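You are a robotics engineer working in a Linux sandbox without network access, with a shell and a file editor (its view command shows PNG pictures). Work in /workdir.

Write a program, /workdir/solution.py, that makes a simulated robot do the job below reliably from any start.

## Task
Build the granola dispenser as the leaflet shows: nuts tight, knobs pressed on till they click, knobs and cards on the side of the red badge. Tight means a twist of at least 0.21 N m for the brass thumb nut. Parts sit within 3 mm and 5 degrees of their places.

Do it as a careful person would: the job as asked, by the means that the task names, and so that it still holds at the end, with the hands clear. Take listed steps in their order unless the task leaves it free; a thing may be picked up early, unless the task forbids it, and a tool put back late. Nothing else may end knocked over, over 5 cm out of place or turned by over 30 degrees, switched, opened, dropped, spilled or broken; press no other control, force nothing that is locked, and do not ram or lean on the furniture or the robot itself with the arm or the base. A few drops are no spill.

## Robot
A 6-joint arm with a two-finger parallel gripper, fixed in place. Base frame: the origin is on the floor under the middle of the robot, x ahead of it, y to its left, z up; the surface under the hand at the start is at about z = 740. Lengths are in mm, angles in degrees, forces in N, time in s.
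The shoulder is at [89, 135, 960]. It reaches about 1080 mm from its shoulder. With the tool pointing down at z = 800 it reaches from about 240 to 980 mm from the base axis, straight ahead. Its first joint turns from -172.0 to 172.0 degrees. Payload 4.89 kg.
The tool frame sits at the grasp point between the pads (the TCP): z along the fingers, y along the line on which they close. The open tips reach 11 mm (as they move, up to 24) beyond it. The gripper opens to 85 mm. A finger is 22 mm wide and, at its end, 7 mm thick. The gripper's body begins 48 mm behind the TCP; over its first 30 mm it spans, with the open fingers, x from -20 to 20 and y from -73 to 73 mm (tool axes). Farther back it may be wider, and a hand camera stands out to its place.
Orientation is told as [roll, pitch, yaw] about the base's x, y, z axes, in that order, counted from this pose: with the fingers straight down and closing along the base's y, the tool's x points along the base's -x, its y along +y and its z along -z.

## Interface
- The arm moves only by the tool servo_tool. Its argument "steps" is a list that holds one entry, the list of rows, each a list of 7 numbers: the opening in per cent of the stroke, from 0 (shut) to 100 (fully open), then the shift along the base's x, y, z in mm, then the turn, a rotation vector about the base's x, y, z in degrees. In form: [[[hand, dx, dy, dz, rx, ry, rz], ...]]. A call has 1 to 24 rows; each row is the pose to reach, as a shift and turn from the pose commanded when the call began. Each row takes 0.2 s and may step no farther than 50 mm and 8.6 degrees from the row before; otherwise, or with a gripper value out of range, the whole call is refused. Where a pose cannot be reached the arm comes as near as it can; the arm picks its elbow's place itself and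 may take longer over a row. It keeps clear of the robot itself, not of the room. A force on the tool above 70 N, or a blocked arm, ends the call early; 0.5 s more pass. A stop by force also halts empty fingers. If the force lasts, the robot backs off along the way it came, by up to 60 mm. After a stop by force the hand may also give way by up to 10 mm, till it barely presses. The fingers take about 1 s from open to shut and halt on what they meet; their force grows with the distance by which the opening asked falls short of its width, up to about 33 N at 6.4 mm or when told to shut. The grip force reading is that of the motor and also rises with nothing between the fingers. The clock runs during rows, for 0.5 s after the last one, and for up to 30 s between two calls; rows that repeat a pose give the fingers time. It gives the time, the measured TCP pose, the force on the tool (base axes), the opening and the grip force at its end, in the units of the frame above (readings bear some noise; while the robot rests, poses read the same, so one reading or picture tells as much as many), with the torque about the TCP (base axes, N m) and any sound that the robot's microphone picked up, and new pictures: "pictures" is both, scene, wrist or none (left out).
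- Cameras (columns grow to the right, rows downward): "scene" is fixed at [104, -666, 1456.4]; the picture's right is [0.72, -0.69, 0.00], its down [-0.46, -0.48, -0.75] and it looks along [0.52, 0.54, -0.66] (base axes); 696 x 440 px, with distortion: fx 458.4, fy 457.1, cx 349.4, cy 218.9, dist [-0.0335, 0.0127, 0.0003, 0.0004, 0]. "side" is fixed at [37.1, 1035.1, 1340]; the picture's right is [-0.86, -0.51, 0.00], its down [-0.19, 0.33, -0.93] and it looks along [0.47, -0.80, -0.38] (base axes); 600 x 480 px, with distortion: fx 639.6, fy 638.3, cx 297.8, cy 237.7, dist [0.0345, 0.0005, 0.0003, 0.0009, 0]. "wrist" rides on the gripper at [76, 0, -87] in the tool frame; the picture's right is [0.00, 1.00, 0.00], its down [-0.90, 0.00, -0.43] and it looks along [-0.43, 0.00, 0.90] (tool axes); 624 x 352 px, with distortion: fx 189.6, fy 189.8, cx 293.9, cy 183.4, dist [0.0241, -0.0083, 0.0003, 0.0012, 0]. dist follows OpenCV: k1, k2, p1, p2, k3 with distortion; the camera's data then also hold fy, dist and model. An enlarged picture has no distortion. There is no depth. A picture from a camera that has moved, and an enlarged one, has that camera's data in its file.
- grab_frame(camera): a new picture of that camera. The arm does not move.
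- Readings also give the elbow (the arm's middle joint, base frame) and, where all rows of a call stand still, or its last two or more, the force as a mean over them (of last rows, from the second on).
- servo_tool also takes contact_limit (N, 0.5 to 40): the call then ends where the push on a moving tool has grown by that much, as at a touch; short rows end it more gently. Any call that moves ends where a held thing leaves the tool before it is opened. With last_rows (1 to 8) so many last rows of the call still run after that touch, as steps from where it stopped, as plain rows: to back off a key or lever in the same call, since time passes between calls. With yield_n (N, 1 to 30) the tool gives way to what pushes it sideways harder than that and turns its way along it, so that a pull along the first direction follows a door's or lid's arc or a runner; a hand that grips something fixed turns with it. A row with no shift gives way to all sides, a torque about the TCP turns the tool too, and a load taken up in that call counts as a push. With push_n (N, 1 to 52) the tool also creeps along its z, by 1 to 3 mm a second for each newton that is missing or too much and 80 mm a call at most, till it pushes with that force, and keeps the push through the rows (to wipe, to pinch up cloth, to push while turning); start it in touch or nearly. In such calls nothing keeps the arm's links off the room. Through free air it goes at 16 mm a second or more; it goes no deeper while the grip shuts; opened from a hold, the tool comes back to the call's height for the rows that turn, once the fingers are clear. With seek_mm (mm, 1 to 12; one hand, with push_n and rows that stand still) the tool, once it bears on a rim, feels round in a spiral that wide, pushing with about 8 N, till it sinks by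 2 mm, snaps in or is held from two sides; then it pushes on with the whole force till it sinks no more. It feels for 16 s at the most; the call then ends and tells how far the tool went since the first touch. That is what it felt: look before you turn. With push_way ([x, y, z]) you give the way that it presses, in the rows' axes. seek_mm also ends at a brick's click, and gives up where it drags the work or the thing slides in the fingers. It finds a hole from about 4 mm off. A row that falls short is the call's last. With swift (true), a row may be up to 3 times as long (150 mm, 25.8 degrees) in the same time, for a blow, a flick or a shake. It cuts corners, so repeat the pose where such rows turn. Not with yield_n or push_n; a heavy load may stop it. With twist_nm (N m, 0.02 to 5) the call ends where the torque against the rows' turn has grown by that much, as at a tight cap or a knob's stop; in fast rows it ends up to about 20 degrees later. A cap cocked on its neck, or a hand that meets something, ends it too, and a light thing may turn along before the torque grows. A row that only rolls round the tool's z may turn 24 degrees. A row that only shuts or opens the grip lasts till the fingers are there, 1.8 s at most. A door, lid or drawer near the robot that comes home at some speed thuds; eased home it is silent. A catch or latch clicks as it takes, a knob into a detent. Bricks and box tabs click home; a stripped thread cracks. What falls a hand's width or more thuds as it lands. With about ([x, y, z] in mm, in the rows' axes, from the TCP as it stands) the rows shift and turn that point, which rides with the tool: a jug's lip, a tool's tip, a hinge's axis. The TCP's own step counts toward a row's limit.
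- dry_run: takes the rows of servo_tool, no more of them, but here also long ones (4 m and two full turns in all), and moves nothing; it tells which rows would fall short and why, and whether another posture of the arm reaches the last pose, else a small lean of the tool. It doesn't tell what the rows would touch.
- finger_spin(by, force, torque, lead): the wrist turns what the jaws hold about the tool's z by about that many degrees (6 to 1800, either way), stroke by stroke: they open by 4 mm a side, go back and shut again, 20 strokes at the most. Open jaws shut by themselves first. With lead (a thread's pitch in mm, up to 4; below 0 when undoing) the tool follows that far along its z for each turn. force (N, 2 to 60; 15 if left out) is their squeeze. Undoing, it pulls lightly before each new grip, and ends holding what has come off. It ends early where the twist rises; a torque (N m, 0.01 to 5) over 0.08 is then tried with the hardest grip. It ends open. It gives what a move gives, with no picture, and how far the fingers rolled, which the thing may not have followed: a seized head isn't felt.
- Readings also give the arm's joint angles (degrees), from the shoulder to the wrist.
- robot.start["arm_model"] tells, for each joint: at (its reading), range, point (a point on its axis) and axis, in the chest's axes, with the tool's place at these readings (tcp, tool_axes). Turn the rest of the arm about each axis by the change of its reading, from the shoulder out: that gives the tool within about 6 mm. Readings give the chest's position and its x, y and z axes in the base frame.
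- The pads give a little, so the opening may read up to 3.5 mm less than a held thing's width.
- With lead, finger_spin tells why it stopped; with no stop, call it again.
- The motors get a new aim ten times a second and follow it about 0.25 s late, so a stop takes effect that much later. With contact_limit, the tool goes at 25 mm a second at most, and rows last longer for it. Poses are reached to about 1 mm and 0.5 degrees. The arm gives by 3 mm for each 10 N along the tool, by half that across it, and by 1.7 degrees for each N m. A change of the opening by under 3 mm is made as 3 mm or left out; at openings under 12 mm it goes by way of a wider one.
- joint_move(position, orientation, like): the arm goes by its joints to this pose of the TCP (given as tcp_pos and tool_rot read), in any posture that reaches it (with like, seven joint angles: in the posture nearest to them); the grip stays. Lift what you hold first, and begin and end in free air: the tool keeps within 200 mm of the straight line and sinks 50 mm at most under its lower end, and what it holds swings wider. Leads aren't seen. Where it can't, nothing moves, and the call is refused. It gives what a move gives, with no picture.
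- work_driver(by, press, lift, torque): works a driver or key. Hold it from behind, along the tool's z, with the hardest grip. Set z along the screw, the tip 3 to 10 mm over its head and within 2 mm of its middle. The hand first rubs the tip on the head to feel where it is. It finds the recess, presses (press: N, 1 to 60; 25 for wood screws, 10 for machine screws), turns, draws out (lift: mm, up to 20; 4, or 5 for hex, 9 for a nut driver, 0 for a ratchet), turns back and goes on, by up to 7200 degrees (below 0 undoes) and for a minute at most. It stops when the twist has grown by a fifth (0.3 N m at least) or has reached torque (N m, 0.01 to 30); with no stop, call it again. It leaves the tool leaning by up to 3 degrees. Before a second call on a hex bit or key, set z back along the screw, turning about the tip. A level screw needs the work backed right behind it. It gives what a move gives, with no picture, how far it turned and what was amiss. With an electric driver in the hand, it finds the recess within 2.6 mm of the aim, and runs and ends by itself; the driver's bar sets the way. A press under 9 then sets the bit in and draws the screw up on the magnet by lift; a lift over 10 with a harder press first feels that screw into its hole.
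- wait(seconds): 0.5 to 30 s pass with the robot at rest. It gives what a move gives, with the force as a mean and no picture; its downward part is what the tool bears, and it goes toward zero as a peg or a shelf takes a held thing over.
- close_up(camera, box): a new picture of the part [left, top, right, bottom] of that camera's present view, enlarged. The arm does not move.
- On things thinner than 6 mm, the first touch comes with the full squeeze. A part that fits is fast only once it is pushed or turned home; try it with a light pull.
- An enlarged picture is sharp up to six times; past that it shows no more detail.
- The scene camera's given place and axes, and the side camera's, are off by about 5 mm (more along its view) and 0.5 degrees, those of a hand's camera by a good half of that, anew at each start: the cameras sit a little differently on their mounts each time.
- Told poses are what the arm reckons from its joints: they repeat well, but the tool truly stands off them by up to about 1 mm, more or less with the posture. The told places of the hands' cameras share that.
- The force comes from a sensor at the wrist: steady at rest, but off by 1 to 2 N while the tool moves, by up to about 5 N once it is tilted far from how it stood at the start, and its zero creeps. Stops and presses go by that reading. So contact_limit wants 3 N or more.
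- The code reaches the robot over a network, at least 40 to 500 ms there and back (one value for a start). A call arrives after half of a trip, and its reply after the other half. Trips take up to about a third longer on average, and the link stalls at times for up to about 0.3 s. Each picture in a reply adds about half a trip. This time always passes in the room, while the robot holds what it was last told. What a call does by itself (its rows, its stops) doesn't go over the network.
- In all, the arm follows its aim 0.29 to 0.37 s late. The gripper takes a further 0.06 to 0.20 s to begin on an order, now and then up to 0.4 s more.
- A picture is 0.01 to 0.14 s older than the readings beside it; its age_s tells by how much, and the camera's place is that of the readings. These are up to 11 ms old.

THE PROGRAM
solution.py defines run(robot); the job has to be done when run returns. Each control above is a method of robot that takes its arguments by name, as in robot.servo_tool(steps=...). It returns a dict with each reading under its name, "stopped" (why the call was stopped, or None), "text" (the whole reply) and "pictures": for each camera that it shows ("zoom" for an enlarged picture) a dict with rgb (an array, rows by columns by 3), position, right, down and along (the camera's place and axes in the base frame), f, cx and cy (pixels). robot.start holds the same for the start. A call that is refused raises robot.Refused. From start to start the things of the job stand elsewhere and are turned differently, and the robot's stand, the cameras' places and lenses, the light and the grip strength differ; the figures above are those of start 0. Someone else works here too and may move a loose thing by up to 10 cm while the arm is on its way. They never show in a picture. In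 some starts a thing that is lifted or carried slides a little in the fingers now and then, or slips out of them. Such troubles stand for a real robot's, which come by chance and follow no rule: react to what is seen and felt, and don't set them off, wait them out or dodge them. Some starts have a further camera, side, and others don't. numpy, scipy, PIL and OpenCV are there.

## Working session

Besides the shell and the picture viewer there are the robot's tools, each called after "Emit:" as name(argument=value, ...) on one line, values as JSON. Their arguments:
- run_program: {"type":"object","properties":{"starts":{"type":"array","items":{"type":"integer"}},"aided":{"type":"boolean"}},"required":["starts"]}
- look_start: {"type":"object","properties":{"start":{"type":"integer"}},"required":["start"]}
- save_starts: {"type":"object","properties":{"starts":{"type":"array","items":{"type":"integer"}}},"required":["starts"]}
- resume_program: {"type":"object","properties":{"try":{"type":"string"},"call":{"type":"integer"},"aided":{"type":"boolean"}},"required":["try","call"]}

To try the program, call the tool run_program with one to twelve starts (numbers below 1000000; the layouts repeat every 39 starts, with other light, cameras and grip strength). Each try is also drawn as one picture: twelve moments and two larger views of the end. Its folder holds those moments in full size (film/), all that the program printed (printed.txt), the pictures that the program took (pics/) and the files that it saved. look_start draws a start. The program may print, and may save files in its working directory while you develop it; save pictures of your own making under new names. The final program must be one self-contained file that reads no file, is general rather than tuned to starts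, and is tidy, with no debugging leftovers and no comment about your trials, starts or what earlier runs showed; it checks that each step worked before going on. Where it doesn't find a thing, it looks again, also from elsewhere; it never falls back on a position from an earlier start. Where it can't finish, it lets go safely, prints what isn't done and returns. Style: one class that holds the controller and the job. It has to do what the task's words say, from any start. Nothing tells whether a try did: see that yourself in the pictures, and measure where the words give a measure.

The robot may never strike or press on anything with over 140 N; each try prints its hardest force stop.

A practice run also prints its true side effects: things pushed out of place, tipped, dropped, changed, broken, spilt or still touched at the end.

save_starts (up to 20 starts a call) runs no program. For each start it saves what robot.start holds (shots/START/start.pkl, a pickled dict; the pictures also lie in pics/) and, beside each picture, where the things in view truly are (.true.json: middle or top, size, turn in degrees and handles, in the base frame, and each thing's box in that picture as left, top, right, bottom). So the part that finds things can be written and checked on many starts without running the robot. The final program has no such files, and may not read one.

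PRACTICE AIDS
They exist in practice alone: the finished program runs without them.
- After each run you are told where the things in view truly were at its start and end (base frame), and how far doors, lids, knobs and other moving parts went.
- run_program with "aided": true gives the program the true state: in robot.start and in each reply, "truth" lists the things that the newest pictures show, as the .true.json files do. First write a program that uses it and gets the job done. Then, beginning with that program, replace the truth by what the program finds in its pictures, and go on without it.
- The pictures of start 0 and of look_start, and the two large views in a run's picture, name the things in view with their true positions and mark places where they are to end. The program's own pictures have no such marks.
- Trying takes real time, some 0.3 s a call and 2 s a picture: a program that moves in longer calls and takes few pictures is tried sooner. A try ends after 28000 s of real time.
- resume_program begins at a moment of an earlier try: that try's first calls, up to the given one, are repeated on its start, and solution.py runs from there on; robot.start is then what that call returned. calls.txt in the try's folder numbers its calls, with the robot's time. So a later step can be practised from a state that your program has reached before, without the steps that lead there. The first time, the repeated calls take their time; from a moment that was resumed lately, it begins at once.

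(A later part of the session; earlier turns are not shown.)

```bash
cd /workdir/dev && cat body.py && cat ctl.py
```

```text
from parts import *


# ---------------------------------------------------------------- the arm and the hand
# The hand's frame sits at the TCP with z against the fingers, y along their closing and the camera toward -x.

def tip_reach(width):
    """How far the finger tips reach beyond the TCP at this opening."""
    return min(np.sqrt(57 ** 2 - (width / 2 - 5.6) ** 2) - 32.5, 24.2)


@functools.lru_cache(16)
def hand_balls(width):
    """Balls (x, y, z, radius with margin) round the hand; the first 24 are the pads."""
    tip, half = -tip_reach(width), width / 2
    knuckle = 54 + width * 0.11
    pads = [(x, s * (half + y), tip + z, 0.5) for s in (-1, 1) for x in (-11, 0, 11) for y, z in ((0, 0), (7, 0), (12, 8), (0, 14))]
    rest = [(x, s * y, z, r) for s in (-1, 1) for x in (-5, 5) for y, z, r in (
        (half + 7, tip + 18, 8), (half + 7, tip + 30, 9), (half + 17, tip + 46, 13), (half / 2 + 5, tip + 58, 15),
        ((half + 17 + knuckle) / 2, (tip + 108) / 2, 15), (knuckle, 66, 16), (knuckle - 6, 84, 16))]
    rest += [(0, y, 68, 24) for y in (-14, 14)] + [(0, 0, z, 43) for z in (112, 145)]
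    rest += [(-80, 0, 98, 25), (-55, 0, 114, 14), (43, 0, 90, 23), (43, 0, 110, 23)]
    return np.array(pads + rest, float)


def hand_faces(width):
    """Faces of the fingers, which hide things from the hand's camera."""
    tip, half = -tip_reach(width), width / 2
    blocks = [block(xs, (s * ys[0], s * ys[1]), zs) for s in (-1, 1) for xs, ys, zs in (
        ((-12, 12), (half - 1, half + 8), (tip - 1, tip + 8)), ((-12, 12), (half - 1, half + 15), (tip + 6, 60)),
        ((-12, 12), (half + 10, half + 38), (tip + 42, 80)), ((-20, 20), (max(half - 13, 0), half + 12), (42, 80)))]
    return join(*blocks, block((-20, 20), (-73, 73), (53, 80))).faces


def arm_of(model, chest):
    """The arm's lengths and limits from the robot's own model of it."""
    point, axis = np.array(model['point']), np.array(model['axis'])
    side = axis[1]
    flat = point - np.outer((point - point[0]) @ side, side)
    return Record(root=point[0] + chest, upper=np.linalg.norm(flat[3] - flat[1]), fore=np.linalg.norm(flat[4] - flat[3]),
                  aside=(point[6] - point[0]) @ side, fore_aside=(point[4] - point[0]) @ side,
                  wrist=(point[5] - point[6]) @ axis[5], hand=(model['tcp'] - point[5]) @ axis[6],
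                  limits=np.array(model['range'])[[0, 1, 3, 4, 5, 6]])


def posture(arm, hand):
    """Joint angles and balls round the links for this pose of the hand (elbow up), or None if out of reach."""
    up = hand[:3, 2]
    centre = hand[:3, 3] + arm.hand * up - arm.root
    far = np.hypot(*centre[:2])
    if far < arm.aside + 120:
        return None
    heading = np.arctan2(centre[1], centre[0]) - np.arcsin(arm.aside / far)
    out, side = np.array([np.cos(heading), np.sin(heading), 0]), np.array([-np.sin(heading), np.cos(heading), 0])
    link = unit(np.cross(side, up))
    wrist = centre - arm.wrist * link - arm.aside * side
    cosine = (wrist @ wrist - arm.upper ** 2 - arm.fore ** 2) / (2 * arm.upper * arm.fore)
    if abs(cosine) > 0.975:
        return None
    bend = np.arccos(cosine)
    lean = np.arctan2(wrist @ out, wrist[2]) - np.arctan2(arm.fore * np.sin(bend), arm.upper + arm.fore * cosine)
    joints = np.degrees([heading, lean, bend, lean + bend + np.arctan2(link[2], link @ out), np.arccos(-side @ up),
                         -np.arctan2(-hand[:3, 1] @ link, hand[:3, 0] @ link)])
    if (joints < arm.limits[:, 0] + 5).any() or (joints > arm.limits[:, 1] - 5).any() or abs(joints[4] - 90) > 62:
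        return None
    elbow = arm.upper * (np.sin(lean) * out + np.cos(lean) * Z)
    fore = arm.fore_aside * side
    links = ((arm.aside * side + elbow / 3, arm.aside * side + elbow, 52), (arm.aside * side + elbow, elbow + fore, 64),
             (elbow + fore, wrist + fore, 54),
             (wrist + fore - 15 * side, wrist + arm.aside * side, 54), (centre - (arm.wrist + 15) * link, centre, 54),
             (centre + 15 * up, centre - 80 * up, 50))
    balls = [np.linspace((*a + arm.root, r), (*b + arm.root, r), 2 + int(np.linalg.norm(b - a) / 25)) for a, b, r in links]
    return Record(joints=joints, balls=np.vstack(balls))


def moved_balls(T, balls):
    return np.c_[apply(T, balls[:, :3]), balls[:, 3]]


@functools.cache
def part_balls(name):
    """Points over the faces of the boxes round a part."""
    points = []
    for hx, hy, foot, top, x, y in KINDS[name].boxes:
        axes = [np.linspace(a, b, 2 + int((b - a) / 22)) for a, b in ((x - hx, x + hx), (y - hy, y + hy), (foot, top))]
        points += itertools.product(*axes)
    return np.c_[points, np.zeros(len(points))]


def points_of(thing):
    return apply(thing.T, part_balls(thing.kind)[:, :3])


def boxes_of(things):
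    """The boxes round these things, as inverse poses and half sizes."""
    found = [(inverse(thing.T @ pose(x, y, (foot + top) / 2)), (hx, hy, (top - foot) / 2))
             for thing in things for hx, hy, foot, top, x, y in thing.boxes]
    return np.array([T for T, _ in found]), np.array([half for _, half in found])


def gaps(balls, boxes):
    """Each ball's distance from the nearest box."""
    frames, halves = boxes
    beyond = abs(balls[:, :3] @ frames[:, :3, :3].transpose(0, 2, 1) + frames[:, None, :3, 3]) - halves[:, None]
    return (np.linalg.norm(np.maximum(beyond, 0), axis=2) + np.minimum(beyond.max(2), 0)).min(0) - balls[:, 3]


def lean_and_yaw(T):
    """The orientation as a turn about the vertical followed by a lean."""
    axis = np.cross(Z, T[:3, 2])
    lean = unit(axis) * np.degrees(np.arctan2(np.linalg.norm(axis), T[2, 2]))
    return lean, yaw_of(turn(-lean) @ T)


def coordinates(T):
    """A pose as six numbers that can be blended: place, lean about x and y, yaw."""
    lean, yaw = lean_and_yaw(T)
    return np.r_[T[:3, 3], lean[:2], yaw]


def pose_at(c):
    return shift(c[:3]) @ turn(np.r_[c[3:5], 0]) @ pose(yaw=c[5])


def eased(a, b, step):
    """Coordinates from a to b, gathering speed and losing it again, at most about step mm apart."""
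    size = max(np.linalg.norm(b[:3] - a[:3]) / step, (np.linalg.norm(b[3:5] - a[3:5]) + abs(b[5] - a[5])) / 7)
    count = max(1, int(np.ceil(size + min(2, 1.5 * size))))
    speed = np.minimum(np.minimum(np.arange(count), np.arange(count)[::-1]) + 1, 3)
    return [a + (b - a) * share for share in np.cumsum(speed) / speed.sum()]


def hand_on(way, lean):
    """The hand's pose in a part's frame when it holds it this way, leaning about its closing line."""
    a = np.radians(lean)
    aside = -np.sign(lean) * 11 * np.cos(a) * min(1, abs(lean) / 35)
    return way.T @ pose(aside, 0, way.low + 11 * abs(np.sin(a))) @ turn(Y * lean) @ pose(z=tip_reach(way.width))


def hold_of(part, way, grasp, come, cost, hover=None):
    """A hold that the hand comes to from the direction come: it looks from hover mm off, and is clear of the part at near."""
    pads = apply(part.T @ grasp, hand_balls(way.width)[:24, :3])
    near = (points_of(part) @ come).max() - (pads @ come).min() + 8
    return Record(way=way, grasp=grasp, come=come, near=near, hover=hover or near + 50, cost=way.cost + cost)


def standing_holds(part, leans):
    """The holds on a standing part, the first of these leans being the best."""
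    return [hold_of(part, way, hand_on(way, lean), Z, 0.4 * abs(abs(lean) - abs(leans[0])), max(60, 125 - way.low))
            for lean in leans for way in KINDS[part.kind].grips]


def lying_holds(part):
    """The holds on a part however it lies; the fingers close along a more or less level line."""
    holds = []
    for way in KINDS[part.kind].pinches:
        x, y, z = (part.T @ way.T)[2, :3]
        for lean, inset, aside in itertools.product(range(-60, 61, 15), (10, 4, 0.5), (0, -way.aside, way.aside)):
            grasp = way.T @ turn(Y * (np.degrees(np.arctan2(x, z)) + lean)) @ pose(aside, 0, tip_reach(way.width) - inset)
            if abs(y) < 0.5 and grasp[:3, 2] @ way.toward >= way.least:
                cost = 25 * abs(y) + abs(lean) / 10 + (10 - inset) / 2 + abs(aside) / 3
                holds.append(hold_of(part, way, grasp, (part.T @ grasp)[:3, 2], cost))
    return holds


def seats(part, home, grasp):
    """The poses that are as good as home for the part when it is held so, each with a cost."""
    if part.kind == 'knob':
        upright = max(range(0, 360, 2), key=lambda yaw: (home @ pose(yaw=yaw) @ grasp)[2, 2])
        return [(home @ pose(yaw=upright + yaw), 0) for yaw in (0, 20, -20, 40, -40)]
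    period = 180 if part.kind == 'card' and part.slot is None else KINDS[part.kind].period or 30
    return [(home @ pose(yaw=yaw), 0) for yaw in range(0, 360, period)]


def parkings(part, places, hold):
    """The poses in which this hold can set the part down on these places, each with a cost.

    A knob is best laid on its side, as it goes on level; all else is best upright."""
    for cost, tilt in sorted((abs(abs(tilt) - 90 * (part.kind == 'knob')) / 2, tilt) for tilt in range(-150, 181, 30)):
        lie = laid(KINDS[part.kind].shape, tilt, -90 - yaw_of(hold.way.T))
        hand = lie @ hold.grasp
        if hand[2, 2] > 0.45 and apply(hand, hand_balls(hold.way.width)[:24, :3])[:, 2].min() > 0.6:
            for (rank, place), yaw in itertools.product(enumerate(places), range(0, 360, 45)):
                yield pose(*place, yaw) @ lie, cost + rank


def settle_in(part, home):
    """Notes that the part is built in; a wheel may have turned on its axle."""
    part.T, part.built = home, True
    if part.kind == 'wheel':
        part.shape = wheel_shape(whole=False)


def in_place(part, home):
    """Whether the part is in that pose, or in one that is as good."""
    off, period = inverse(home) @ part.T, KINDS[part.kind].period
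    turned = abs(wrap(yaw_of(off), 180 if part.kind == 'card' else period)) if period else 0
    return np.linalg.norm(middle_of(part.shape, off) - middle_of(part.shape)) < 2.5 and max(tilt_of(off), turned) < 3.5
from find import *


TABLE = 740.0                   # the table's height until it has been measured
SKY = 110.0                     # all that is loose is lower than this
SURE = 0.52                     # the share of its edges that a thing has to show
FAINT = 0.38                    # the same for a fallen thing, or a clear hopper with the machine behind it
UPRIGHT = 10.0                  # a part that is tilted by more than this has fallen over
PROBES = [pose(yaw=a)[:3, 0] * r for r, count in ((0, 1), (1.2, 6)) for a in np.arange(count) * 360 / count]
SLIT_PROBES = [Y * y for y in (0, 0.8, -0.8, 1.6, -1.6, 2.4, -2.4)]
ATTEMPTS = 9
SIDES = {-1: 'left ', 0: '', 1: 'right '}
LEANS = (0, 15, -15, 25, -25, 35, -35, 45, -45, 55, -55)


class Trouble(Exception):
    """A step did not work out."""


class DispenserBuilder:
    """Drives the arm and builds the granola dispenser."""

    def __init__(self, robot):
        self.robot = robot
        self.arm = arm_of(robot.start['arm_model'], np.array(robot.start['chest position']))
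        self.note(robot.start)
        self.aim = self.hand.copy()
        self.opening = self.width
        self.lens = view_of(robot.start['pictures']['wrist'])
        self.mount = inverse(self.hand) @ self.lens.told
        self.correction = np.eye(4)
        self.table = TABLE
        self.things = [thing_of('stranger', pose(860, 0, TABLE), boxes=[(600, 1200, 0, 290, 0, 0)])]
        self.held = self.top = self.plan = None
        self.built, self.blocked = {}, []
        self.rest = self.hand.copy()

    # ------------------------------------------------------------ moving

    def note(self, reply):
        self.hand = shift(reply['tcp_pos'])
        self.hand[:3, :3] = Rotation.from_euler('xyz', reply['tool_rot'], degrees=True).as_matrix()
        self.width, self.force = reply['width'], np.array(reply['ft_force'])
        self.reply = reply
        return reply

    def servo(self, poses, **options):
        """Sends the hand through these poses; returns why it stopped early, or None."""
        while poses:
            rows = []
            for T in poses[:24]:
                rotvec = rotvec_of(T @ inverse(self.aim))
                if np.linalg.norm(rotvec) > 165:
                    break
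                rows.append([self.opening / 0.85, *(T[:3, 3] - self.aim[:3, 3]), *rotvec])
            rows = np.round(rows, 3)
            rows[:, 0] = np.clip(rows[:, 0], 0, 100)
            reply = self.note(self.robot.servo_tool(steps=[rows.tolist()], pictures='none', **options))
            if reply['stopped']:
                log('   stop', 'touch' if 'as was asked' in reply['stopped'] else reply['stopped'], self.force, *heard(reply))  # dev
                self.aim = self.hand.copy()
                if self.held and 'left the tool' in reply['stopped']:
                    self.note(self.robot.wait(seconds=0.5))
                    self.keep_hold(self.look_at(self.held))
                return reply['stopped']
            if heard(reply): log('   heard', heard(reply))  # dev
            self.aim, poses = poses[len(rows) - 1], poses[len(rows):]
        return None

    def ends(self, goal):
        a, b = coordinates(self.aim), coordinates(goal)
        b[5] = a[5] + wrap(b[5] - a[5])
        return a, b

    def glide(self, poses):
        """A move through free air; the aim learns from where the hand comes to rest."""
        stopped = self.servo(poses + poses[-1:])
        if stopped:
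            raise Trouble('the arm was stopped: ' + stopped)
        a, b = self.ends(self.hand)
        self.aim = pose_at(a + (b - a) * (1 if abs(b - a).max() > 2.5 else 0.25))

    def line(self, goal, step=30.0):
        self.glide([pose_at(c) for c in eased(*self.ends(goal), step)])

    def feel(self, goal, limit=4.0):
        """Creeps toward goal; tells whether something was touched on the way."""
        a, b = self.ends(goal)
        count = int(np.clip(max(np.linalg.norm(b[:3] - a[:3]), np.linalg.norm(b[3:] - a[3:])) / 2, 1, 24))
        stopped = self.servo([pose_at(c) for c in np.linspace(a, b, count + 1)[1:]], contact_limit=limit)
        if stopped and "row's line" in stopped:
            way = b[:3] - a[:3]
            self.aim = pose_at(a + (b - a) * ((self.hand[:3, 3] - a[:3]) @ way) / max(way @ way, 1))
        return bool(stopped)

    def set_opening(self, width):
        self.opening = width
        if self.servo([self.aim]):
            self.servo([self.aim])

    # ------------------------------------------------------------ finding clear ways

    def others(self, *but):
        """The things whose places are known, but for these."""
        return [t for t in self.things if not t.doubtful and not any(t is other for other in but)]

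    def obstacles(self, *but):
        return boxes_of(self.others(self.held, *but))

    def room(self, hand, width, boxes, load=None, floor=0.0):
        """Least gaps of the pads, the hand with its load and the arm to the boxes and the table; None if out of reach."""
        arm = posture(self.arm, hand)
        if arm is None:
            return None
        balls = np.vstack([moved_balls(hand, hand_balls(width))] + ([] if load is None else [moved_balls(hand, load)]) + [arm.balls])
        gap = np.minimum(gaps(balls, boxes), balls[:, 2] - balls[:, 3] - self.table - floor)
        return gap[:24].min(), gap[24:-len(arm.balls)].min(), gap[-len(arm.balls):].min()

    def route(self, start, goal, width, load=None):
        """Corners of a clear way from start to goal: up, across above all that is loose, and down."""
        boxes = self.obstacles()
        a, b = coordinates(start), coordinates(goal)
        ends = [self.room(T, width, boxes, load) for T in (start, goal)]
        if ends[1] is None:
            return None
        need = [min(end) - 1 if end else -np.inf for end in ends]
        arms = [posture(self.arm, T) for T in (start, goal)]
        expected = wrap(b[5] - a[5]) if arms[0] is None else (arms[1].joints - arms[0].joints) @ (1, 0, 0, 0, 0, -1)
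        b[5] = a[5] + expected + wrap(b[5] - a[5] - expected)

        def clear(p, q, least, floor=0.0):
            count = 2 + int(np.linalg.norm(q[:3] - p[:3]) / 15 + (np.linalg.norm(q[3:5] - p[3:5]) + abs(q[5] - p[5])) / 8)
            rooms = (self.room(pose_at(c), width, boxes, load, floor) for c in np.linspace(q, p, count)[:-1])
            return least == -np.inf or all(room is not None and min(room) >= least for room in rooms)

        def raised(c, height):
            top = c.copy()
            top[2] = max(height, c[2])
            for _ in range(25):
                if posture(self.arm, pose_at(top)):
                    break
                top[:2] -= 10 * unit(top[:2] - self.arm.root[:2])
            return top

        for least in (20, 8):
            for height in np.arange(min(a[2], b[2]), self.table + 560, 20):
                over_a, over_b = raised(a, height), raised(b, height)
                middle = raised((over_a + over_b) / 2, height)
                for way in ([over_a, over_b], [over_a, middle, over_b]):
                    if all(clear(p, q, least, SKY - 10) and clear(p, p, least, SKY - 10) for p, q in zip(way, way[1:])) \
                            and clear(a, over_a, min(need[0], 4)) and clear(over_b, b, min(need[1], 4)):
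                        return [a] + way + [b]
        return None

    def travel(self, goal, opening=None):
        """Takes the hand, and what it holds, to goal by a clear way."""
        width = self.width if opening is None else max(opening, self.width)
        load = self.held and moved_balls(inverse(self.held.grasp), part_balls(self.held.kind))
        corners = self.route(self.aim, goal, width, load)
        if corners is None:
            raise Trouble('no clear way for the arm')
        legs = [[pose_at(c) for c in eased(p, q, 30 if self.held else 42)] for p, q in zip(corners, corners[1:]) if abs(q - p).max() > 1e-6]
        if opening is not None and opening != self.opening:
            if self.aim[2, 3] < self.table + 280 and len(legs) > 1:
                self.glide(legs.pop(0))
            self.opening = opening
        self.glide(sum(legs, []) or [goal])

    # ------------------------------------------------------------ looking

    def look(self, points=None):
        """A picture from the hand's camera, enlarged to these points or to the part that the fingers leave free."""
        size = np.array(self.lens.size)
        if points is None:
            middle, half = np.array([self.lens.c[0], size[1] / 4 + 10]), size / 4
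        else:
            self.lens.T = self.hand @ self.mount @ self.correction
            pixels = np.clip(project(self.lens, points), 0, size)
            half = size / 2 * np.clip(((np.ptp(pixels, axis=0) + 16) / size).max(), 1 / 6, 1)
            middle = np.clip((pixels.min(0) + pixels.max(0)) / 2, half, size - half)
        box = [int(v) for v in np.r_[middle - half, middle + half]]
        view = view_of(self.robot.close_up(camera='wrist', box=box)['pictures']['zoom'])
        view.hand, view.fingers = view.T @ inverse(self.mount), hand_faces(self.width)
        view.hand[:3, 3] = self.hand[:3, 3]
        view.told = view.hand @ self.mount
        view.T = view.told @ self.correction
        view.blockers = apply(view.hand, view.fingers)
        if self.held:
            self.held.T = view.hand @ inverse(self.held.grasp)
        return view

    def look_at(self, *things):
        if self.held:
            self.held.T = self.hand @ inverse(self.held.grasp)
        return self.look(np.vstack([points_of(thing) for thing in things]))

    def screen(self, view, thing):
        """Tells the view what may hide this thing."""
        near = [t for t in self.others(thing) if t.shape and apart(t.T, thing.T) < 170 and (t.kind, thing.kind) != ('stand', 'stud')]
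        view.blockers = np.concatenate([apply(view.hand, view.fingers)] + [apply(t.T, t.shape.faces) for t in near])
        return view

    def measure(self, thing, views, reach=3.0, free=None):
        """Corrects the place of a thing from these views; tells whether they show it there."""
        views, fallen = [self.screen(view, thing) for view in views], tilt_of(thing.T) > UPRIGHT and not thing.built
        turns = fallen or KINDS[thing.kind].period and not (thing.kind == 'wheel' and thing.built)
        T, score = (fit_lying if fallen else fit)(thing.shape, thing.T, views, reach, free or (FLAT if turns else (0, 1)))
        log('   measure', thing.kind, 'moved', fmt(inverse(thing.T) @ T), round(score, 2), keep=views and (thing.shape, views[-1], T))  # dev
        seen = score >= (FAINT if fallen or thing.kind == 'hopper' and thing.built else SURE)
        if seen:
            thing.T = T
        return seen

    def vantage(self, point, height, yaw=0.0, tilt=0.0):
        """A pose from which the camera sees the point from that height, as nearly from above as the arm allows."""
        inward = np.cross(unit((point - self.arm.root) * (1, 1, 0)), Z)
        boxes = self.obstacles()
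        for rise, slant in itertools.product((0, 60, 130), range(0, 50, 4)):
            hand = (shift(point) @ turn(inward * slant) @ pose(yaw=yaw) @ turn(Y * tilt)
                    @ pose(z=(height + rise) / np.cos(np.radians(slant))) @ turn(Y * 5) @ shift(-self.mount[:3, 3]))
            room = self.room(hand, self.width, boxes, floor=SKY - 10)
            if room and min(room) > 20 and posture(self.arm, hand).joints[2] > 25:
                return hand
        return None

    def scan(self, sights, points=None):
        """Pictures from all of these vantages (point, height, yaw, tilt) that the arm can get to."""
        views = []
        for sight in sights:
            hand = self.vantage(*sight)
            if hand is not None and self.route(self.aim, hand, self.width) is not None:
                self.travel(hand, 0)
                views.append(self.look(points))
        return views
```

```bash
cd /workdir/dev && cat parts.py && cat dbg.py && cat build.py && cat an.py && cat lg.sh && cat sub.py
```

```text
from geo import *


# ---------------------------------------------------------------- the kit
# A part's frame has its origin in the middle of its foot, z up and -y toward the badge's side.

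PLATE_TOP, POST_TOP, STUD_TOP, STUD_X, BAY_X = 10.0, 98.0, 118.0, 115.0, 52.2
AXLE_HEIGHT, SPINDLE_END, KNOB_DEPTH = 19.2, 54.2, 11.2
PITCH, NUT_TRAVEL = 1.25, 7.6
SLOTS = pose(0, -22, 5), pose(0, 22, 5)


def stud_shape():
    return join(block((-9.7, 9.7), (-14.2, 14.2), (PLATE_TOP, 97.6), (1,), 2),
                lathe([(3.8, POST_TOP), (3.8, 109), (3.8, 117), (2.9, STUD_TOP), (0, STUD_TOP)], (2, 3), (1,), 10))


def stand_shape():
    post = placed(join(stud_shape(), lines(*[[(x, y, 14), (x, y, 95)] for x in (-9.7, 9.7) for y in (-14.4, 14.4)])), pose(STUD_X))
    rails = [block((-81, 81), (y * 31.4, y * 34.6), (PLATE_TOP, 12), (1,), 2) for y in (-1, 1)]
    badge = block((-50, 50), (-57.6, -40.6), (PLATE_TOP, 10.2), (1,))
    return join(block((-129, 129), (-59.4, 59.4), (0, 9.6), (1,), 4), both(post), badge, *rails)


def bridge_shape():
    window = placed(square([(24, 0), (24, 10)], (0, 1), trim=1), pose(BAY_X))
    hole = placed(lathe([(4.8, 0), (4.8, 10)], (1,), sides=10), pose(STUD_X))
    top = [[(a, b, 9.9), (c, b, 9.9), (c, d, 9.9), (a, d, 9.9)]
           for a, b, c, d in ((0, -24, 28, 24), (76.4, -24, 128, 24), (0, 24, 128, 36), (0, -36, 128, -24))]
    return join(square([(36, 0), (36, 10)], (1,), 92, 1), both(join(window, hole, shape(faces=top))))


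def housing_shape():
    out, inn, top, slot = 28.7, 25.0, 61.0, 4.45
    walls, edges = [block((inn, out), (-out, out), (7.1, top))], [[(r, 1 - r, top), (r, r - 1, top)] for r in (out, inn)]
    for y in (-1, 1):
        walls += [block((9, out), (y * inn, y * out), (7.1, top)), block((slot, out), (y * inn, y * out), (7.1, 53.6))]
        edges.append([(out, y * out, 11), (out, y * out, top - 1)])
        for r in (out, inn):
            edges += [[(9.5, y * r, top), (r - 1, y * r, top)], [(slot, y * r, 29.6), (slot, y * r, 52.6)],
                      [(9, y * r, top), (slot, y * r, 53.6)], [(0, y * r, 28.6), (4, y * r, 28.6)]]
    foot = square([(21, 0), (24.1, 0), (24.1, 7.1), (out, 7.1), (out, 28.6), (inn, 28.6), (inn, 10.5), (21, 10.5), (21, 0)],
                  (0, 1, 3, 7))
    return join(both(join(*walls, lines(*edges))), foot)


def wheel_shape(whole=True):
    """The wheel, or only its collar and spindle, which look the same however it is turned on its axle."""
    blade = join(block((3, 20.9), (-1.1, 1.1), (-22.2, 22.2)),
                 lines(*[[(20.9, y, -21), (20.9, y, 21)] for y in (-1.1, 1.1)],
                       *[[(8, y, z), (20, y, z)] for y in (-1.1, 1.1) for z in (-22.2, 22.2)]))
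    rest = [lathe([(0, -33), (4, -33), (4, -22.2), (4, 22.2), (4, 31)], (1,), (1, 3), 12)]
    rest += [placed(blade, pose(yaw=60 * i)) for i in range(6)]
    spindle = lathe([(4, 31), (8, 31), (8, 43), (4, 43), (4, SPINDLE_END - 0.8), (3.2, SPINDLE_END), (0, SPINDLE_END)],
                    (1, 2, 5), (1, 3), 12)
    return placed(join(spindle, *rest * whole), pose(z=AXLE_HEIGHT) @ turn(X * 90))


def pocket_shape():
    cheek = join(block((28.2, 30.7), (-53.6, -46), (73, 98), (1,), 0.3),
                 lines([(30.7, -53.6, 74), (30.7, -53.6, 97)], [(28.2, -53.6, 77), (28.2, -53.6, 97)],
                       [(0, -53.6, 73), (30, -53.6, 73)], [(0, -53.6, 76), (27, -53.6, 76)]))
    return join(both(cheek), block((-30.7, 30.7), (-53.6, -46), (73, 76)))


def hopper_shape():
    glass = square([(16.7, 0), (19.7, 0), (19.7, 13.4), (46, 38.3), (46, 104.1), (42.9, 104.1), (42.9, 38.3)], range(7), trim=5, ribs=(1, 2, 3))
    return join(shape(glass.edges), pocket_shape())


def card_shape():
    return join(block((-26.2, 26.2), (-1.4, 1.4), (0, 52), (0, 1)),
                both(lines(*[[(26.2, y, 2), (26.2, y, 50)] for y in (-1.4, 1.4)])))


def holder_shape(slots=SLOTS):
    return join(block((-33.8, 33.8), (-35.6, 35.6), (0, 22), (0, 1)), *[placed(card_shape(), slot) for slot in slots])


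def grip(width, low, opening, yaws, x=0.0, y=0.0, cost=0.0):
    """A way to hold a part: its width there, the height of the finger tips and the hand's turns over (x, y)."""
    return [Record(width=width, low=low, opening=opening, T=pose(x, y, 0, yaw), cost=cost) for yaw in yaws]


def wall_grips(width, low, opening, out, sides):
    """Ways to pinch the walls on these sides, which stand so far out from the middle."""
    return [way for side in sides for way in grip(width, low, opening, (side, side + 180), *apply(pose(yaw=side), Y * out)[:2])]


def pinch(width, middle, opening, yaws, toward=Z, spread=180, aside=7, cost=0.0):
    """Ways to hold a part round this point however it lies: with the hand within spread degrees of that side,
    and the point up to aside mm off the middle of the pads."""
    return [Record(width=width, opening=opening, T=pose(*middle, yaw), toward=unit(toward),
                   least=np.cos(np.radians(min(spread + 3, 180))), aside=aside, cost=cost) for yaw in yaws]


def wall_pinches(width, height, opening, out, sides, cost=0.0):
    return [way for side in sides
            for way in pinch(width, apply(pose(yaw=side), (0, out, height)), opening, (side, side + 180), Z, 60, cost=cost)]


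def kind(form, boxes, period=360, grips=(), depth=0.0, pinches=()):
    """boxes (half x, half y, foot, top, middle x, middle y) enclose the part; it looks the same after a turn by
    period (0: after any); depth is how far it slides into its seat. Grips are for building it in, pinches for
    setting it upright or aside."""
    return Record(shape=form, boxes=[tuple(b) + (0, 0)[len(b) - 4:] for b in boxes], period=period, grips=grips,
                  depth=depth, pinches=pinches)


FOUR, TWO, ROUND = (0, 90, 180, 270), (0, 180), range(0, 360, 15)
KINDS = {
    'stand': kind(stand_shape(), [(130, 60, 0, 13)] + [(10, 15, 0, STUD_TOP, x, 0) for x in (-STUD_X, STUD_X)]),
    'stud': kind(stud_shape(), [(4, 4, POST_TOP, STUD_TOP)], 0),
    'leaflet': kind(None, [(217, 148.5, -3, 11, 0, 148.5)]),
    'easel': kind(None, [(215, 110, 0, 15, 0, 112), (215, 60, 0, 110, 0, 155), (215, 32, 0, 195, 0, 155)]),
    'catcher': kind(square([(28.9, 2.8), (28.9, 16.9), (25.9, 16.9), (25.9, 4.5), (0, 4.5)], range(3), 73.5, 5),
                    [(102.5, 29, 0, 17)], 180,
                    [g for x in (-15, 0, 15) for g in grip(58, 6.5, 74, TWO, x, cost=abs(x) / 5)], 107,
                    [p for x in (0, -30, 30) for p in pinch(58, (x, 0, 10), 74, TWO, Z, 45)]),
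    'bridge': kind(bridge_shape(), [(128, 36, 0, 10)], 180, grip(72, 1.8, 85, TWO), 20,
                   [p for x in (0, -30, 30) for p in pinch(72, (x, 0, 5), 85, TWO, Z, 45)]),
    'nut': kind(lathe([(4.2, 0), (6, 0), (6, 5.7), (13.85, 5.7), (13.85, 17.3), (4.2, 17.3), (4.2, 0)], range(6), (1, 3), 16),
                [(13, 13, 0, 17.5)], 0, grip(28, 6, 42, ROUND), 2.4, pinch(28, Z * 11.5, 40, ROUND)),
    'chute': kind(square([(16.8, 0), (23.7, 11.5), (23.7, 22.4), (29, 22.4), (29, 36.3), (25.9, 36.3), (24.9, 35.1),
                          (24.9, 26.4), (19.9, 26.4), (19.9, 11.5), (15.2, 0)], (0, 1, 3, 4, 5, 6, 7, 8, 10), ribs=(0, 1, 3)),
                  [(29, 29, 0, 36.3)], 90, grip(58, 24.5, 72, FOUR), 22.4, pinch(58, Z * 29.4, 72, FOUR)),
    'housing': kind(housing_shape(), [(28.7, 28.7, 0, 61)], 180, grip(57.4, 42, 72, TWO) + grip(57.4, 38, 72, (90, 270)), 7.1,
                    pinch(57.4, Z * 42, 72, FOUR) + pinch(57.4, Z * 24, 72, FOUR)),
    'wheel': kind(wheel_shape(), [(21, 22.5, 0, 38.4), (8, 44, 11, 27.5, 0, -11)], 360,
                  grip(16, 10, 30, (90, 270), y=-45.5), 50, pinch(16, (0, -39, AXLE_HEIGHT), 30, (90, 270), Z - Y, 45)),
    'knob': kind(lathe([(4.2, 12), (4.2, 0), (17, 0), (17, 18.2), (15, 20.3), (0, 20.3)], (1, 2, 3, 4), (2,), 16),
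                 [(16, 16, 0, 20.3)], 0, grip(34.5, 2, 48, ROUND), KNOB_DEPTH, pinch(34.5, Z * 9.5, 46, ROUND)),
    'seal': kind(square([(24.2, 0), (24.2, 6.3), (29, 6.3), (29, 15.2), (21.8, 15.2), (20.6, 13.9), (20.6, 0), (24.2, 0)], (0, 2, 3, 5, 6)),
                 [(29, 29, 0, 15.2)], 90, grip(58, 7.5, 72, FOUR), 6.3,
                 pinch(58, Z * 10.7, 70, FOUR) + wall_pinches(8, 9, 20, 25, FOUR, 10)),
    'hopper': kind(hopper_shape(), [(46, 46, 25, 104), (24, 24, 0, 25), (31, 4, 73, 98, 0, -50)], 360,
                   wall_grips(3, 80, 26, 44.5, (0, 90, 270)), 13.4,
                   wall_pinches(3, 90, 24, 44.5, (0, 90, 270)) + pinch(39.4, Z * 6, 54, FOUR, -Z, 60)),
    'card': kind(card_shape(), [(26.5, 1.5, 0, 52)], 360, grip(3, 34, 20, TWO), 29,
                 pinch(3, Z * 42, 20, TWO, Z, 60) + pinch(52.4, Z * 42, 58, (90, 270), Z, 90, 11)),
    'holder': kind(holder_shape(), [(34, 36, 0, 22)]),
    'lid': kind(join(square([(0, 0), (42.6, 0), (42.6, 7.1), (45.4, 7.1), (45.4, 10.3), (0, 10.3)], (1, 3, 4), trim=5),
                     lathe([(11.9, 10.3), (11.9, 27.3), (10, 29.5), (0, 29.5)], (0, 1, 2), (0,), 16)),
                [(45.5, 45.5, 0, 10.4), (11, 11, 10, 29.5)], 90, grip(23.8, 12.5, 40, ROUND), 7.1,
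                pinch(23.8, Z * 22, 40, ROUND, Z, 30)),
}


def thing_of(name, T, **more):
    """A thing in the room. If it is doubtful it has to be looked for, first in its likely poses; a card in the holder has a slot."""
    known = dict(shape=KINDS[name].shape, boxes=KINDS[name].boxes) if name in KINDS else dict(shape=None)
    state = dict(colour=SKINS.get(name), built=False, doubtful=False, parked=False, likely=(), slot=None, side=0)
    return Record(kind=name, T=T, **known | state | more)


def spots(x, y, z):
    return [(a * x, b * y, z) for a in (-1, 1) for b in (-1, 1)]


# Colours are bounds on brightness, red over green and green over blue, as logarithms against the table's.
DARK, PALE = ((-9, -0.2, -0.2), (-0.45, 0.2, 0.2)), ((-0.4, -0.13, -0.13), (9, 0.13, 0.13))
RED, ORANGE = ((-9, 0.3, -0.2), (0.1, 9, 0.25)), ((-9, 0.2, 0.2), (0.2, 9, 9))
BRASS, WOOD = ((-9, -0.1, 0.2), (9, 0.45, 9)), ((-0.9, 0.08, 0.1), (0.1, 0.45, 0.5))
GREEN, TEAL = ((-9, -9, 0.2), (0.2, -0.15, 9)), ((-9, -9, -0.25), (0.2, -0.15, 0.2))
GREY = (-1.4, -0.2, -0.2), (9, 0.2, 0.2)

# How many of each kind there are, and the colours that it shows at which of its points.
KIT = {
    'stand': (1, [(RED, [(x, -49, 10.2) for x in (-42, -34, 34, 42)])]),
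    'catcher': (1, [(DARK, spots(50, 10, 4.5))]),
    'bridge': (1, [(WOOD, spots(90, 20, 10))]),
    'nut': (2, [(BRASS, spots(6.4, 6.4, 17.3))]),
    'chute': (2, [(DARK, spots(22.4, 10, 26.4) + spots(10, 22.4, 26.4))]),
    'housing': (2, [(PALE, spots(26.8, 15, 61) + spots(17, 26.8, 61))]),
    'wheel': (2, [(ORANGE, spots(9, 12, 22))]),
    'knob': (2, [(DARK, spots(7, 7, 20.3))]),
    'seal': (2, [(GREEN, spots(25.4, 12, 15.2) + spots(12, 25.4, 15.2))]),
    'hopper': (2, [(PALE, spots(30, 30, 30))]),
    'holder': (1, [(colour, apply(slot, spots(20, 0.7, 52) + spots(22, 0, 48))) for colour, slot in zip((ORANGE, TEAL), SLOTS)]),
    'lid': (2, [(DARK, spots(28, 28, 10.3))]),
}
SKINS = {name: looks[0][0] for name, (_, looks) in KIT.items()} | dict(stand=GREY, housing=GREY, holder=GREY)

# The leaflet's steps: the part, its side as seen from the badge (-1 left, 1 right), what it goes on, and where on that.
STEPS = [('catcher', 0, 'stand', pose(z=11)), ('bridge', 0, 'stand', pose(z=POST_TOP))] + [
    (name, side, on, pose(side * x) @ place) for name, on, x, place in (
        ('nut', 'stud', 0, pose(z=STUD_TOP - 2.4)),
        ('chute', 'bridge', BAY_X, pose(z=-12.4)),
        ('housing', 'chute', 0, pose(z=28.9)),
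        ('wheel', 'housing', 0, pose(z=32.6 - AXLE_HEIGHT)),
        ('knob', 'wheel', 0, pose(0, KNOB_DEPTH - SPINDLE_END, AXLE_HEIGHT) @ turn(X * 90)),
        ('seal', 'housing', 0, pose(z=54.7)),
        ('hopper', 'seal', 0, pose(z=1.8)),
        ('card', 'hopper', 0, pose(0, -48.3, 76)),
        ('lid', 'hopper', 0, pose(z=97))) for side in (-1, 1)]
import pickle, os, traceback
np.set_printoptions(precision=2,suppress=True,linewidth=170)
SAVE=[]; CALLS=[0]; LOG=[]
def fmt(T): return '%s r%s'%(T[:3,3],rotvec_of(T))
def heard(r): return [l for l in r['text'].split('\n') if l.startswith('heard')]
def log(*a,keep=None):
    tag=''
    if keep:
        v=Record(**{k:x for k,x in vars(keep[1]).items() if k!='tone'}); v.blockers=np.float32(v.blockers); SAVE.append((keep[0],v,keep[2])); tag=' #%d'%(len(SAVE)-1)
    line='%4d '%CALLS[0]+' '.join(str(x) for x in a).replace('np.float64','')+tag
    LOG.append(line); open('log.txt','a').write(line+'\n')
def checkpoint(j,name,side):
    d={k:v for k,v in vars(j).items() if k not in('robot','prepare')}; d['reply']={k:v for k,v in j.reply.items() if k!='pictures'}
    pickle.dump((CALLS[0],d),open('ck_%s%d.pkl'%(name,side),'wb')); log('checkpoint',name,side)
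class Counting:
    def __init__(s,r): s.r=r; s.start=r.start; s.Refused=r.Refused
    def __getattr__(s,n):
        f=getattr(s.r,n)
        def g(**k):
            CALLS[0]+=1; r=f(**k)
            if 'tcp_pos' in r: open('trace.txt','a').write('%d %s %s %s -> %s %s F%s M%s w%.1f %s %s\n'%(CALLS[0],n,{a:b for a,b in k.items() if a not in('steps','pictures')},('%dx'%len(k['steps'][0])+str(np.array(k['steps'][0][-1]))) if 'steps' in k else '',r['tcp_pos'],r['tool_rot'],r['ft_force'],r['moment'],r['width'],(r['stopped'] or '')[:200],heard(r)))
            return r
        return g
def run(robot):
    robot=Counting(robot); j=None
    try:
        if os.path.exists('/workdir/dev/RESUME'):
            CALLS[0],d=pickle.load(open('/workdir/runs/'+open('/workdir/dev/RESUME').read().strip(),'rb'))
            j=DispenserBuilder.__new__(DispenserBuilder); vars(j).update(d); j.robot=robot
            for t in j.things+list(j.built.values()):
                old=vars(t); vars(t).update(vars(thing_of(t.kind,t.T))|old)
                if old.get('home'): t.built=True
                if t.kind in KIT and not t.built and t.kind!='holder' or t.kind=='card': t.shape=KINDS[t.kind].shape
            for t,side,c in zip(j.all('card'),(-1,1),(ORANGE,TEAL)): t.side,t.colour=side,c
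            for k,v in dict(blocked=[],rest=pose(513,40,1083)).items(): vars(j).setdefault(k,v)
            if os.path.exists('/workdir/dev/EXP.py'): exec(open('/workdir/dev/EXP.py').read(),globals()|dict(j=j))
            else: j.prepare=lambda:0; j.run()
        else:
            j=DispenserBuilder(robot)
            if os.path.exists('/workdir/dev/EXP.py'): exec(open('/workdir/dev/EXP.py').read(),globals()|dict(j=j))
            else: j.run()
    except Exception: log(traceback.format_exc()); print(traceback.format_exc().strip().split('\n')[-1][:200])
    finally:
        pickle.dump(SAVE,open('save.pkl','wb'))
import sys,re
out=''
for f in sys.argv[1:]:
    s=open('/workdir/dev/'+f).read()
    s=re.sub(r'^from (geo|parts|body|ctl|find|job) import \*\n+','',s,flags=re.M)
    out+=('\n' if s.startswith('    ') else '\n\n' if out else '')+s
open('/workdir/solution.py','w').write(out)
compile(out,'s','exec')
import sys,re,glob
def nums(s): return [float(x) for x in re.findall(r'-?\d+\.\d*(?:e-?\d+)?',s)]
for d in sorted(glob.glob('/workdir/runs/%s*'%sys.argv[1])):
    out=[]; step=''; L=open(d+'/log.txt').read().split('\n'); shorts=0; c=0
    def flush():
        global shorts
        if shorts>(2 if 'knob' not in step else 4): out.append('%s probes%d'%(step,shorts))
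        shorts=0
    for l in L:
        m=re.match(r' *(\d+) +(.*)',l)
        if not m:
            if re.match(r'\S*(Error|Trouble|Refused)',l): out.append('!! '+l[:120])
            continue
        c,t=m.groups(); tag=(re.findall(r'#\d+',t) or [''])[0]; n=nums(t); t=re.sub(r' +',' ',t)
        if t.startswith('checkpoint'): flush(); step=''.join(t.split()[1:3])
        elif t.startswith('short'): shorts+=1
        elif t.startswith('found'):
            if not t.endswith('[]'): out.append('missing '+t[t.rindex('['):])
        elif t.startswith('TAKE'):
            g=re.search(r'lean (\d+) -> (\d+) to tilt (\d+) \[ ?(\S+) +(\S+?) ?\] cost (\S+)',t)
            if t.split()[1] not in step or float(g[6])>22 or 'PARK' in t or abs(n[3])+abs(n[4])>8: out.append('@%s take %s %s>%s t%s c%.0f'%(c,t.split()[1],g[1],g[2],g[3],float(g[6])))
        elif t.startswith('in hand'):
            if n[6]<0.45 and 'card' not in step: out.append('%s@%s hand %.2f%s'%(step,c,n[6],tag))
        elif t.startswith('measure'):
            if n[6]<(0.38 if 'hopper' in t else 0.5): out.append('%s@%s %s %.2f%s'%(step,c,t.split()[1],n[6],tag))
        elif t.startswith('TROUBLE'): out.append('\n   %s@%s %s'%(step,c,t[12:70]))
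        elif t.startswith('neighbour'): out.append(t)
        elif t.startswith('sighting'):
            g=re.search(r'sighting (\w+) (\d+) range\((\d+).*\[(.*)\] tilt (\d+) share (\S+) colour (\S+) merit (\S+)',t)
            if not out or not out[-1].startswith('s%s@%s'%(g[2],c)): out.append('s%s@%s %s(%s)t%s %s/%s/%s'%(g[2],c,g[1],','.join('%.0f'%x for x in nums(g[4])),g[5],g[6],g[7],g[8]))
        elif t.startswith('confirm'): out[-1]+=tag
        elif t.startswith('stop') and 'touch' not in t[:11] and 'left the tool' not in t: out.append('%s@%s %s'%(step,c,t[:90]))
        elif t.startswith('calibration') and min(n[12:])<0.6: out.append('cal %.2f'%min(n[12:]))
    flush(); print(d.split('/')[-1],'calls',c,open(d+'/printed.txt').read().strip().split('\n')[-1][:40],'|','; '.join(out)[:int(sys.argv[2]) if len(sys.argv)>2 else 1200])
grep -v '^ *File\|^    *[a-zA-Z{~^]\|checkpoint\|^$' /workdir/runs/$1*/log.txt | sed 's/^\/workdir[^:]*://; s/  */ /g; s/\[ /[/g; s/ \]/]/g; s/r\[-*0\. -*0\. /y[/; s/measure //; s/moved //' | cut -c1-${2:-150}
def sub(f,a,b):
    f='/workdir/dev/'+f; s=open(f).read(); assert s.count(a)==1,(f,a,s.count(a)); open(f,'w').write(s.replace(a,b))
```

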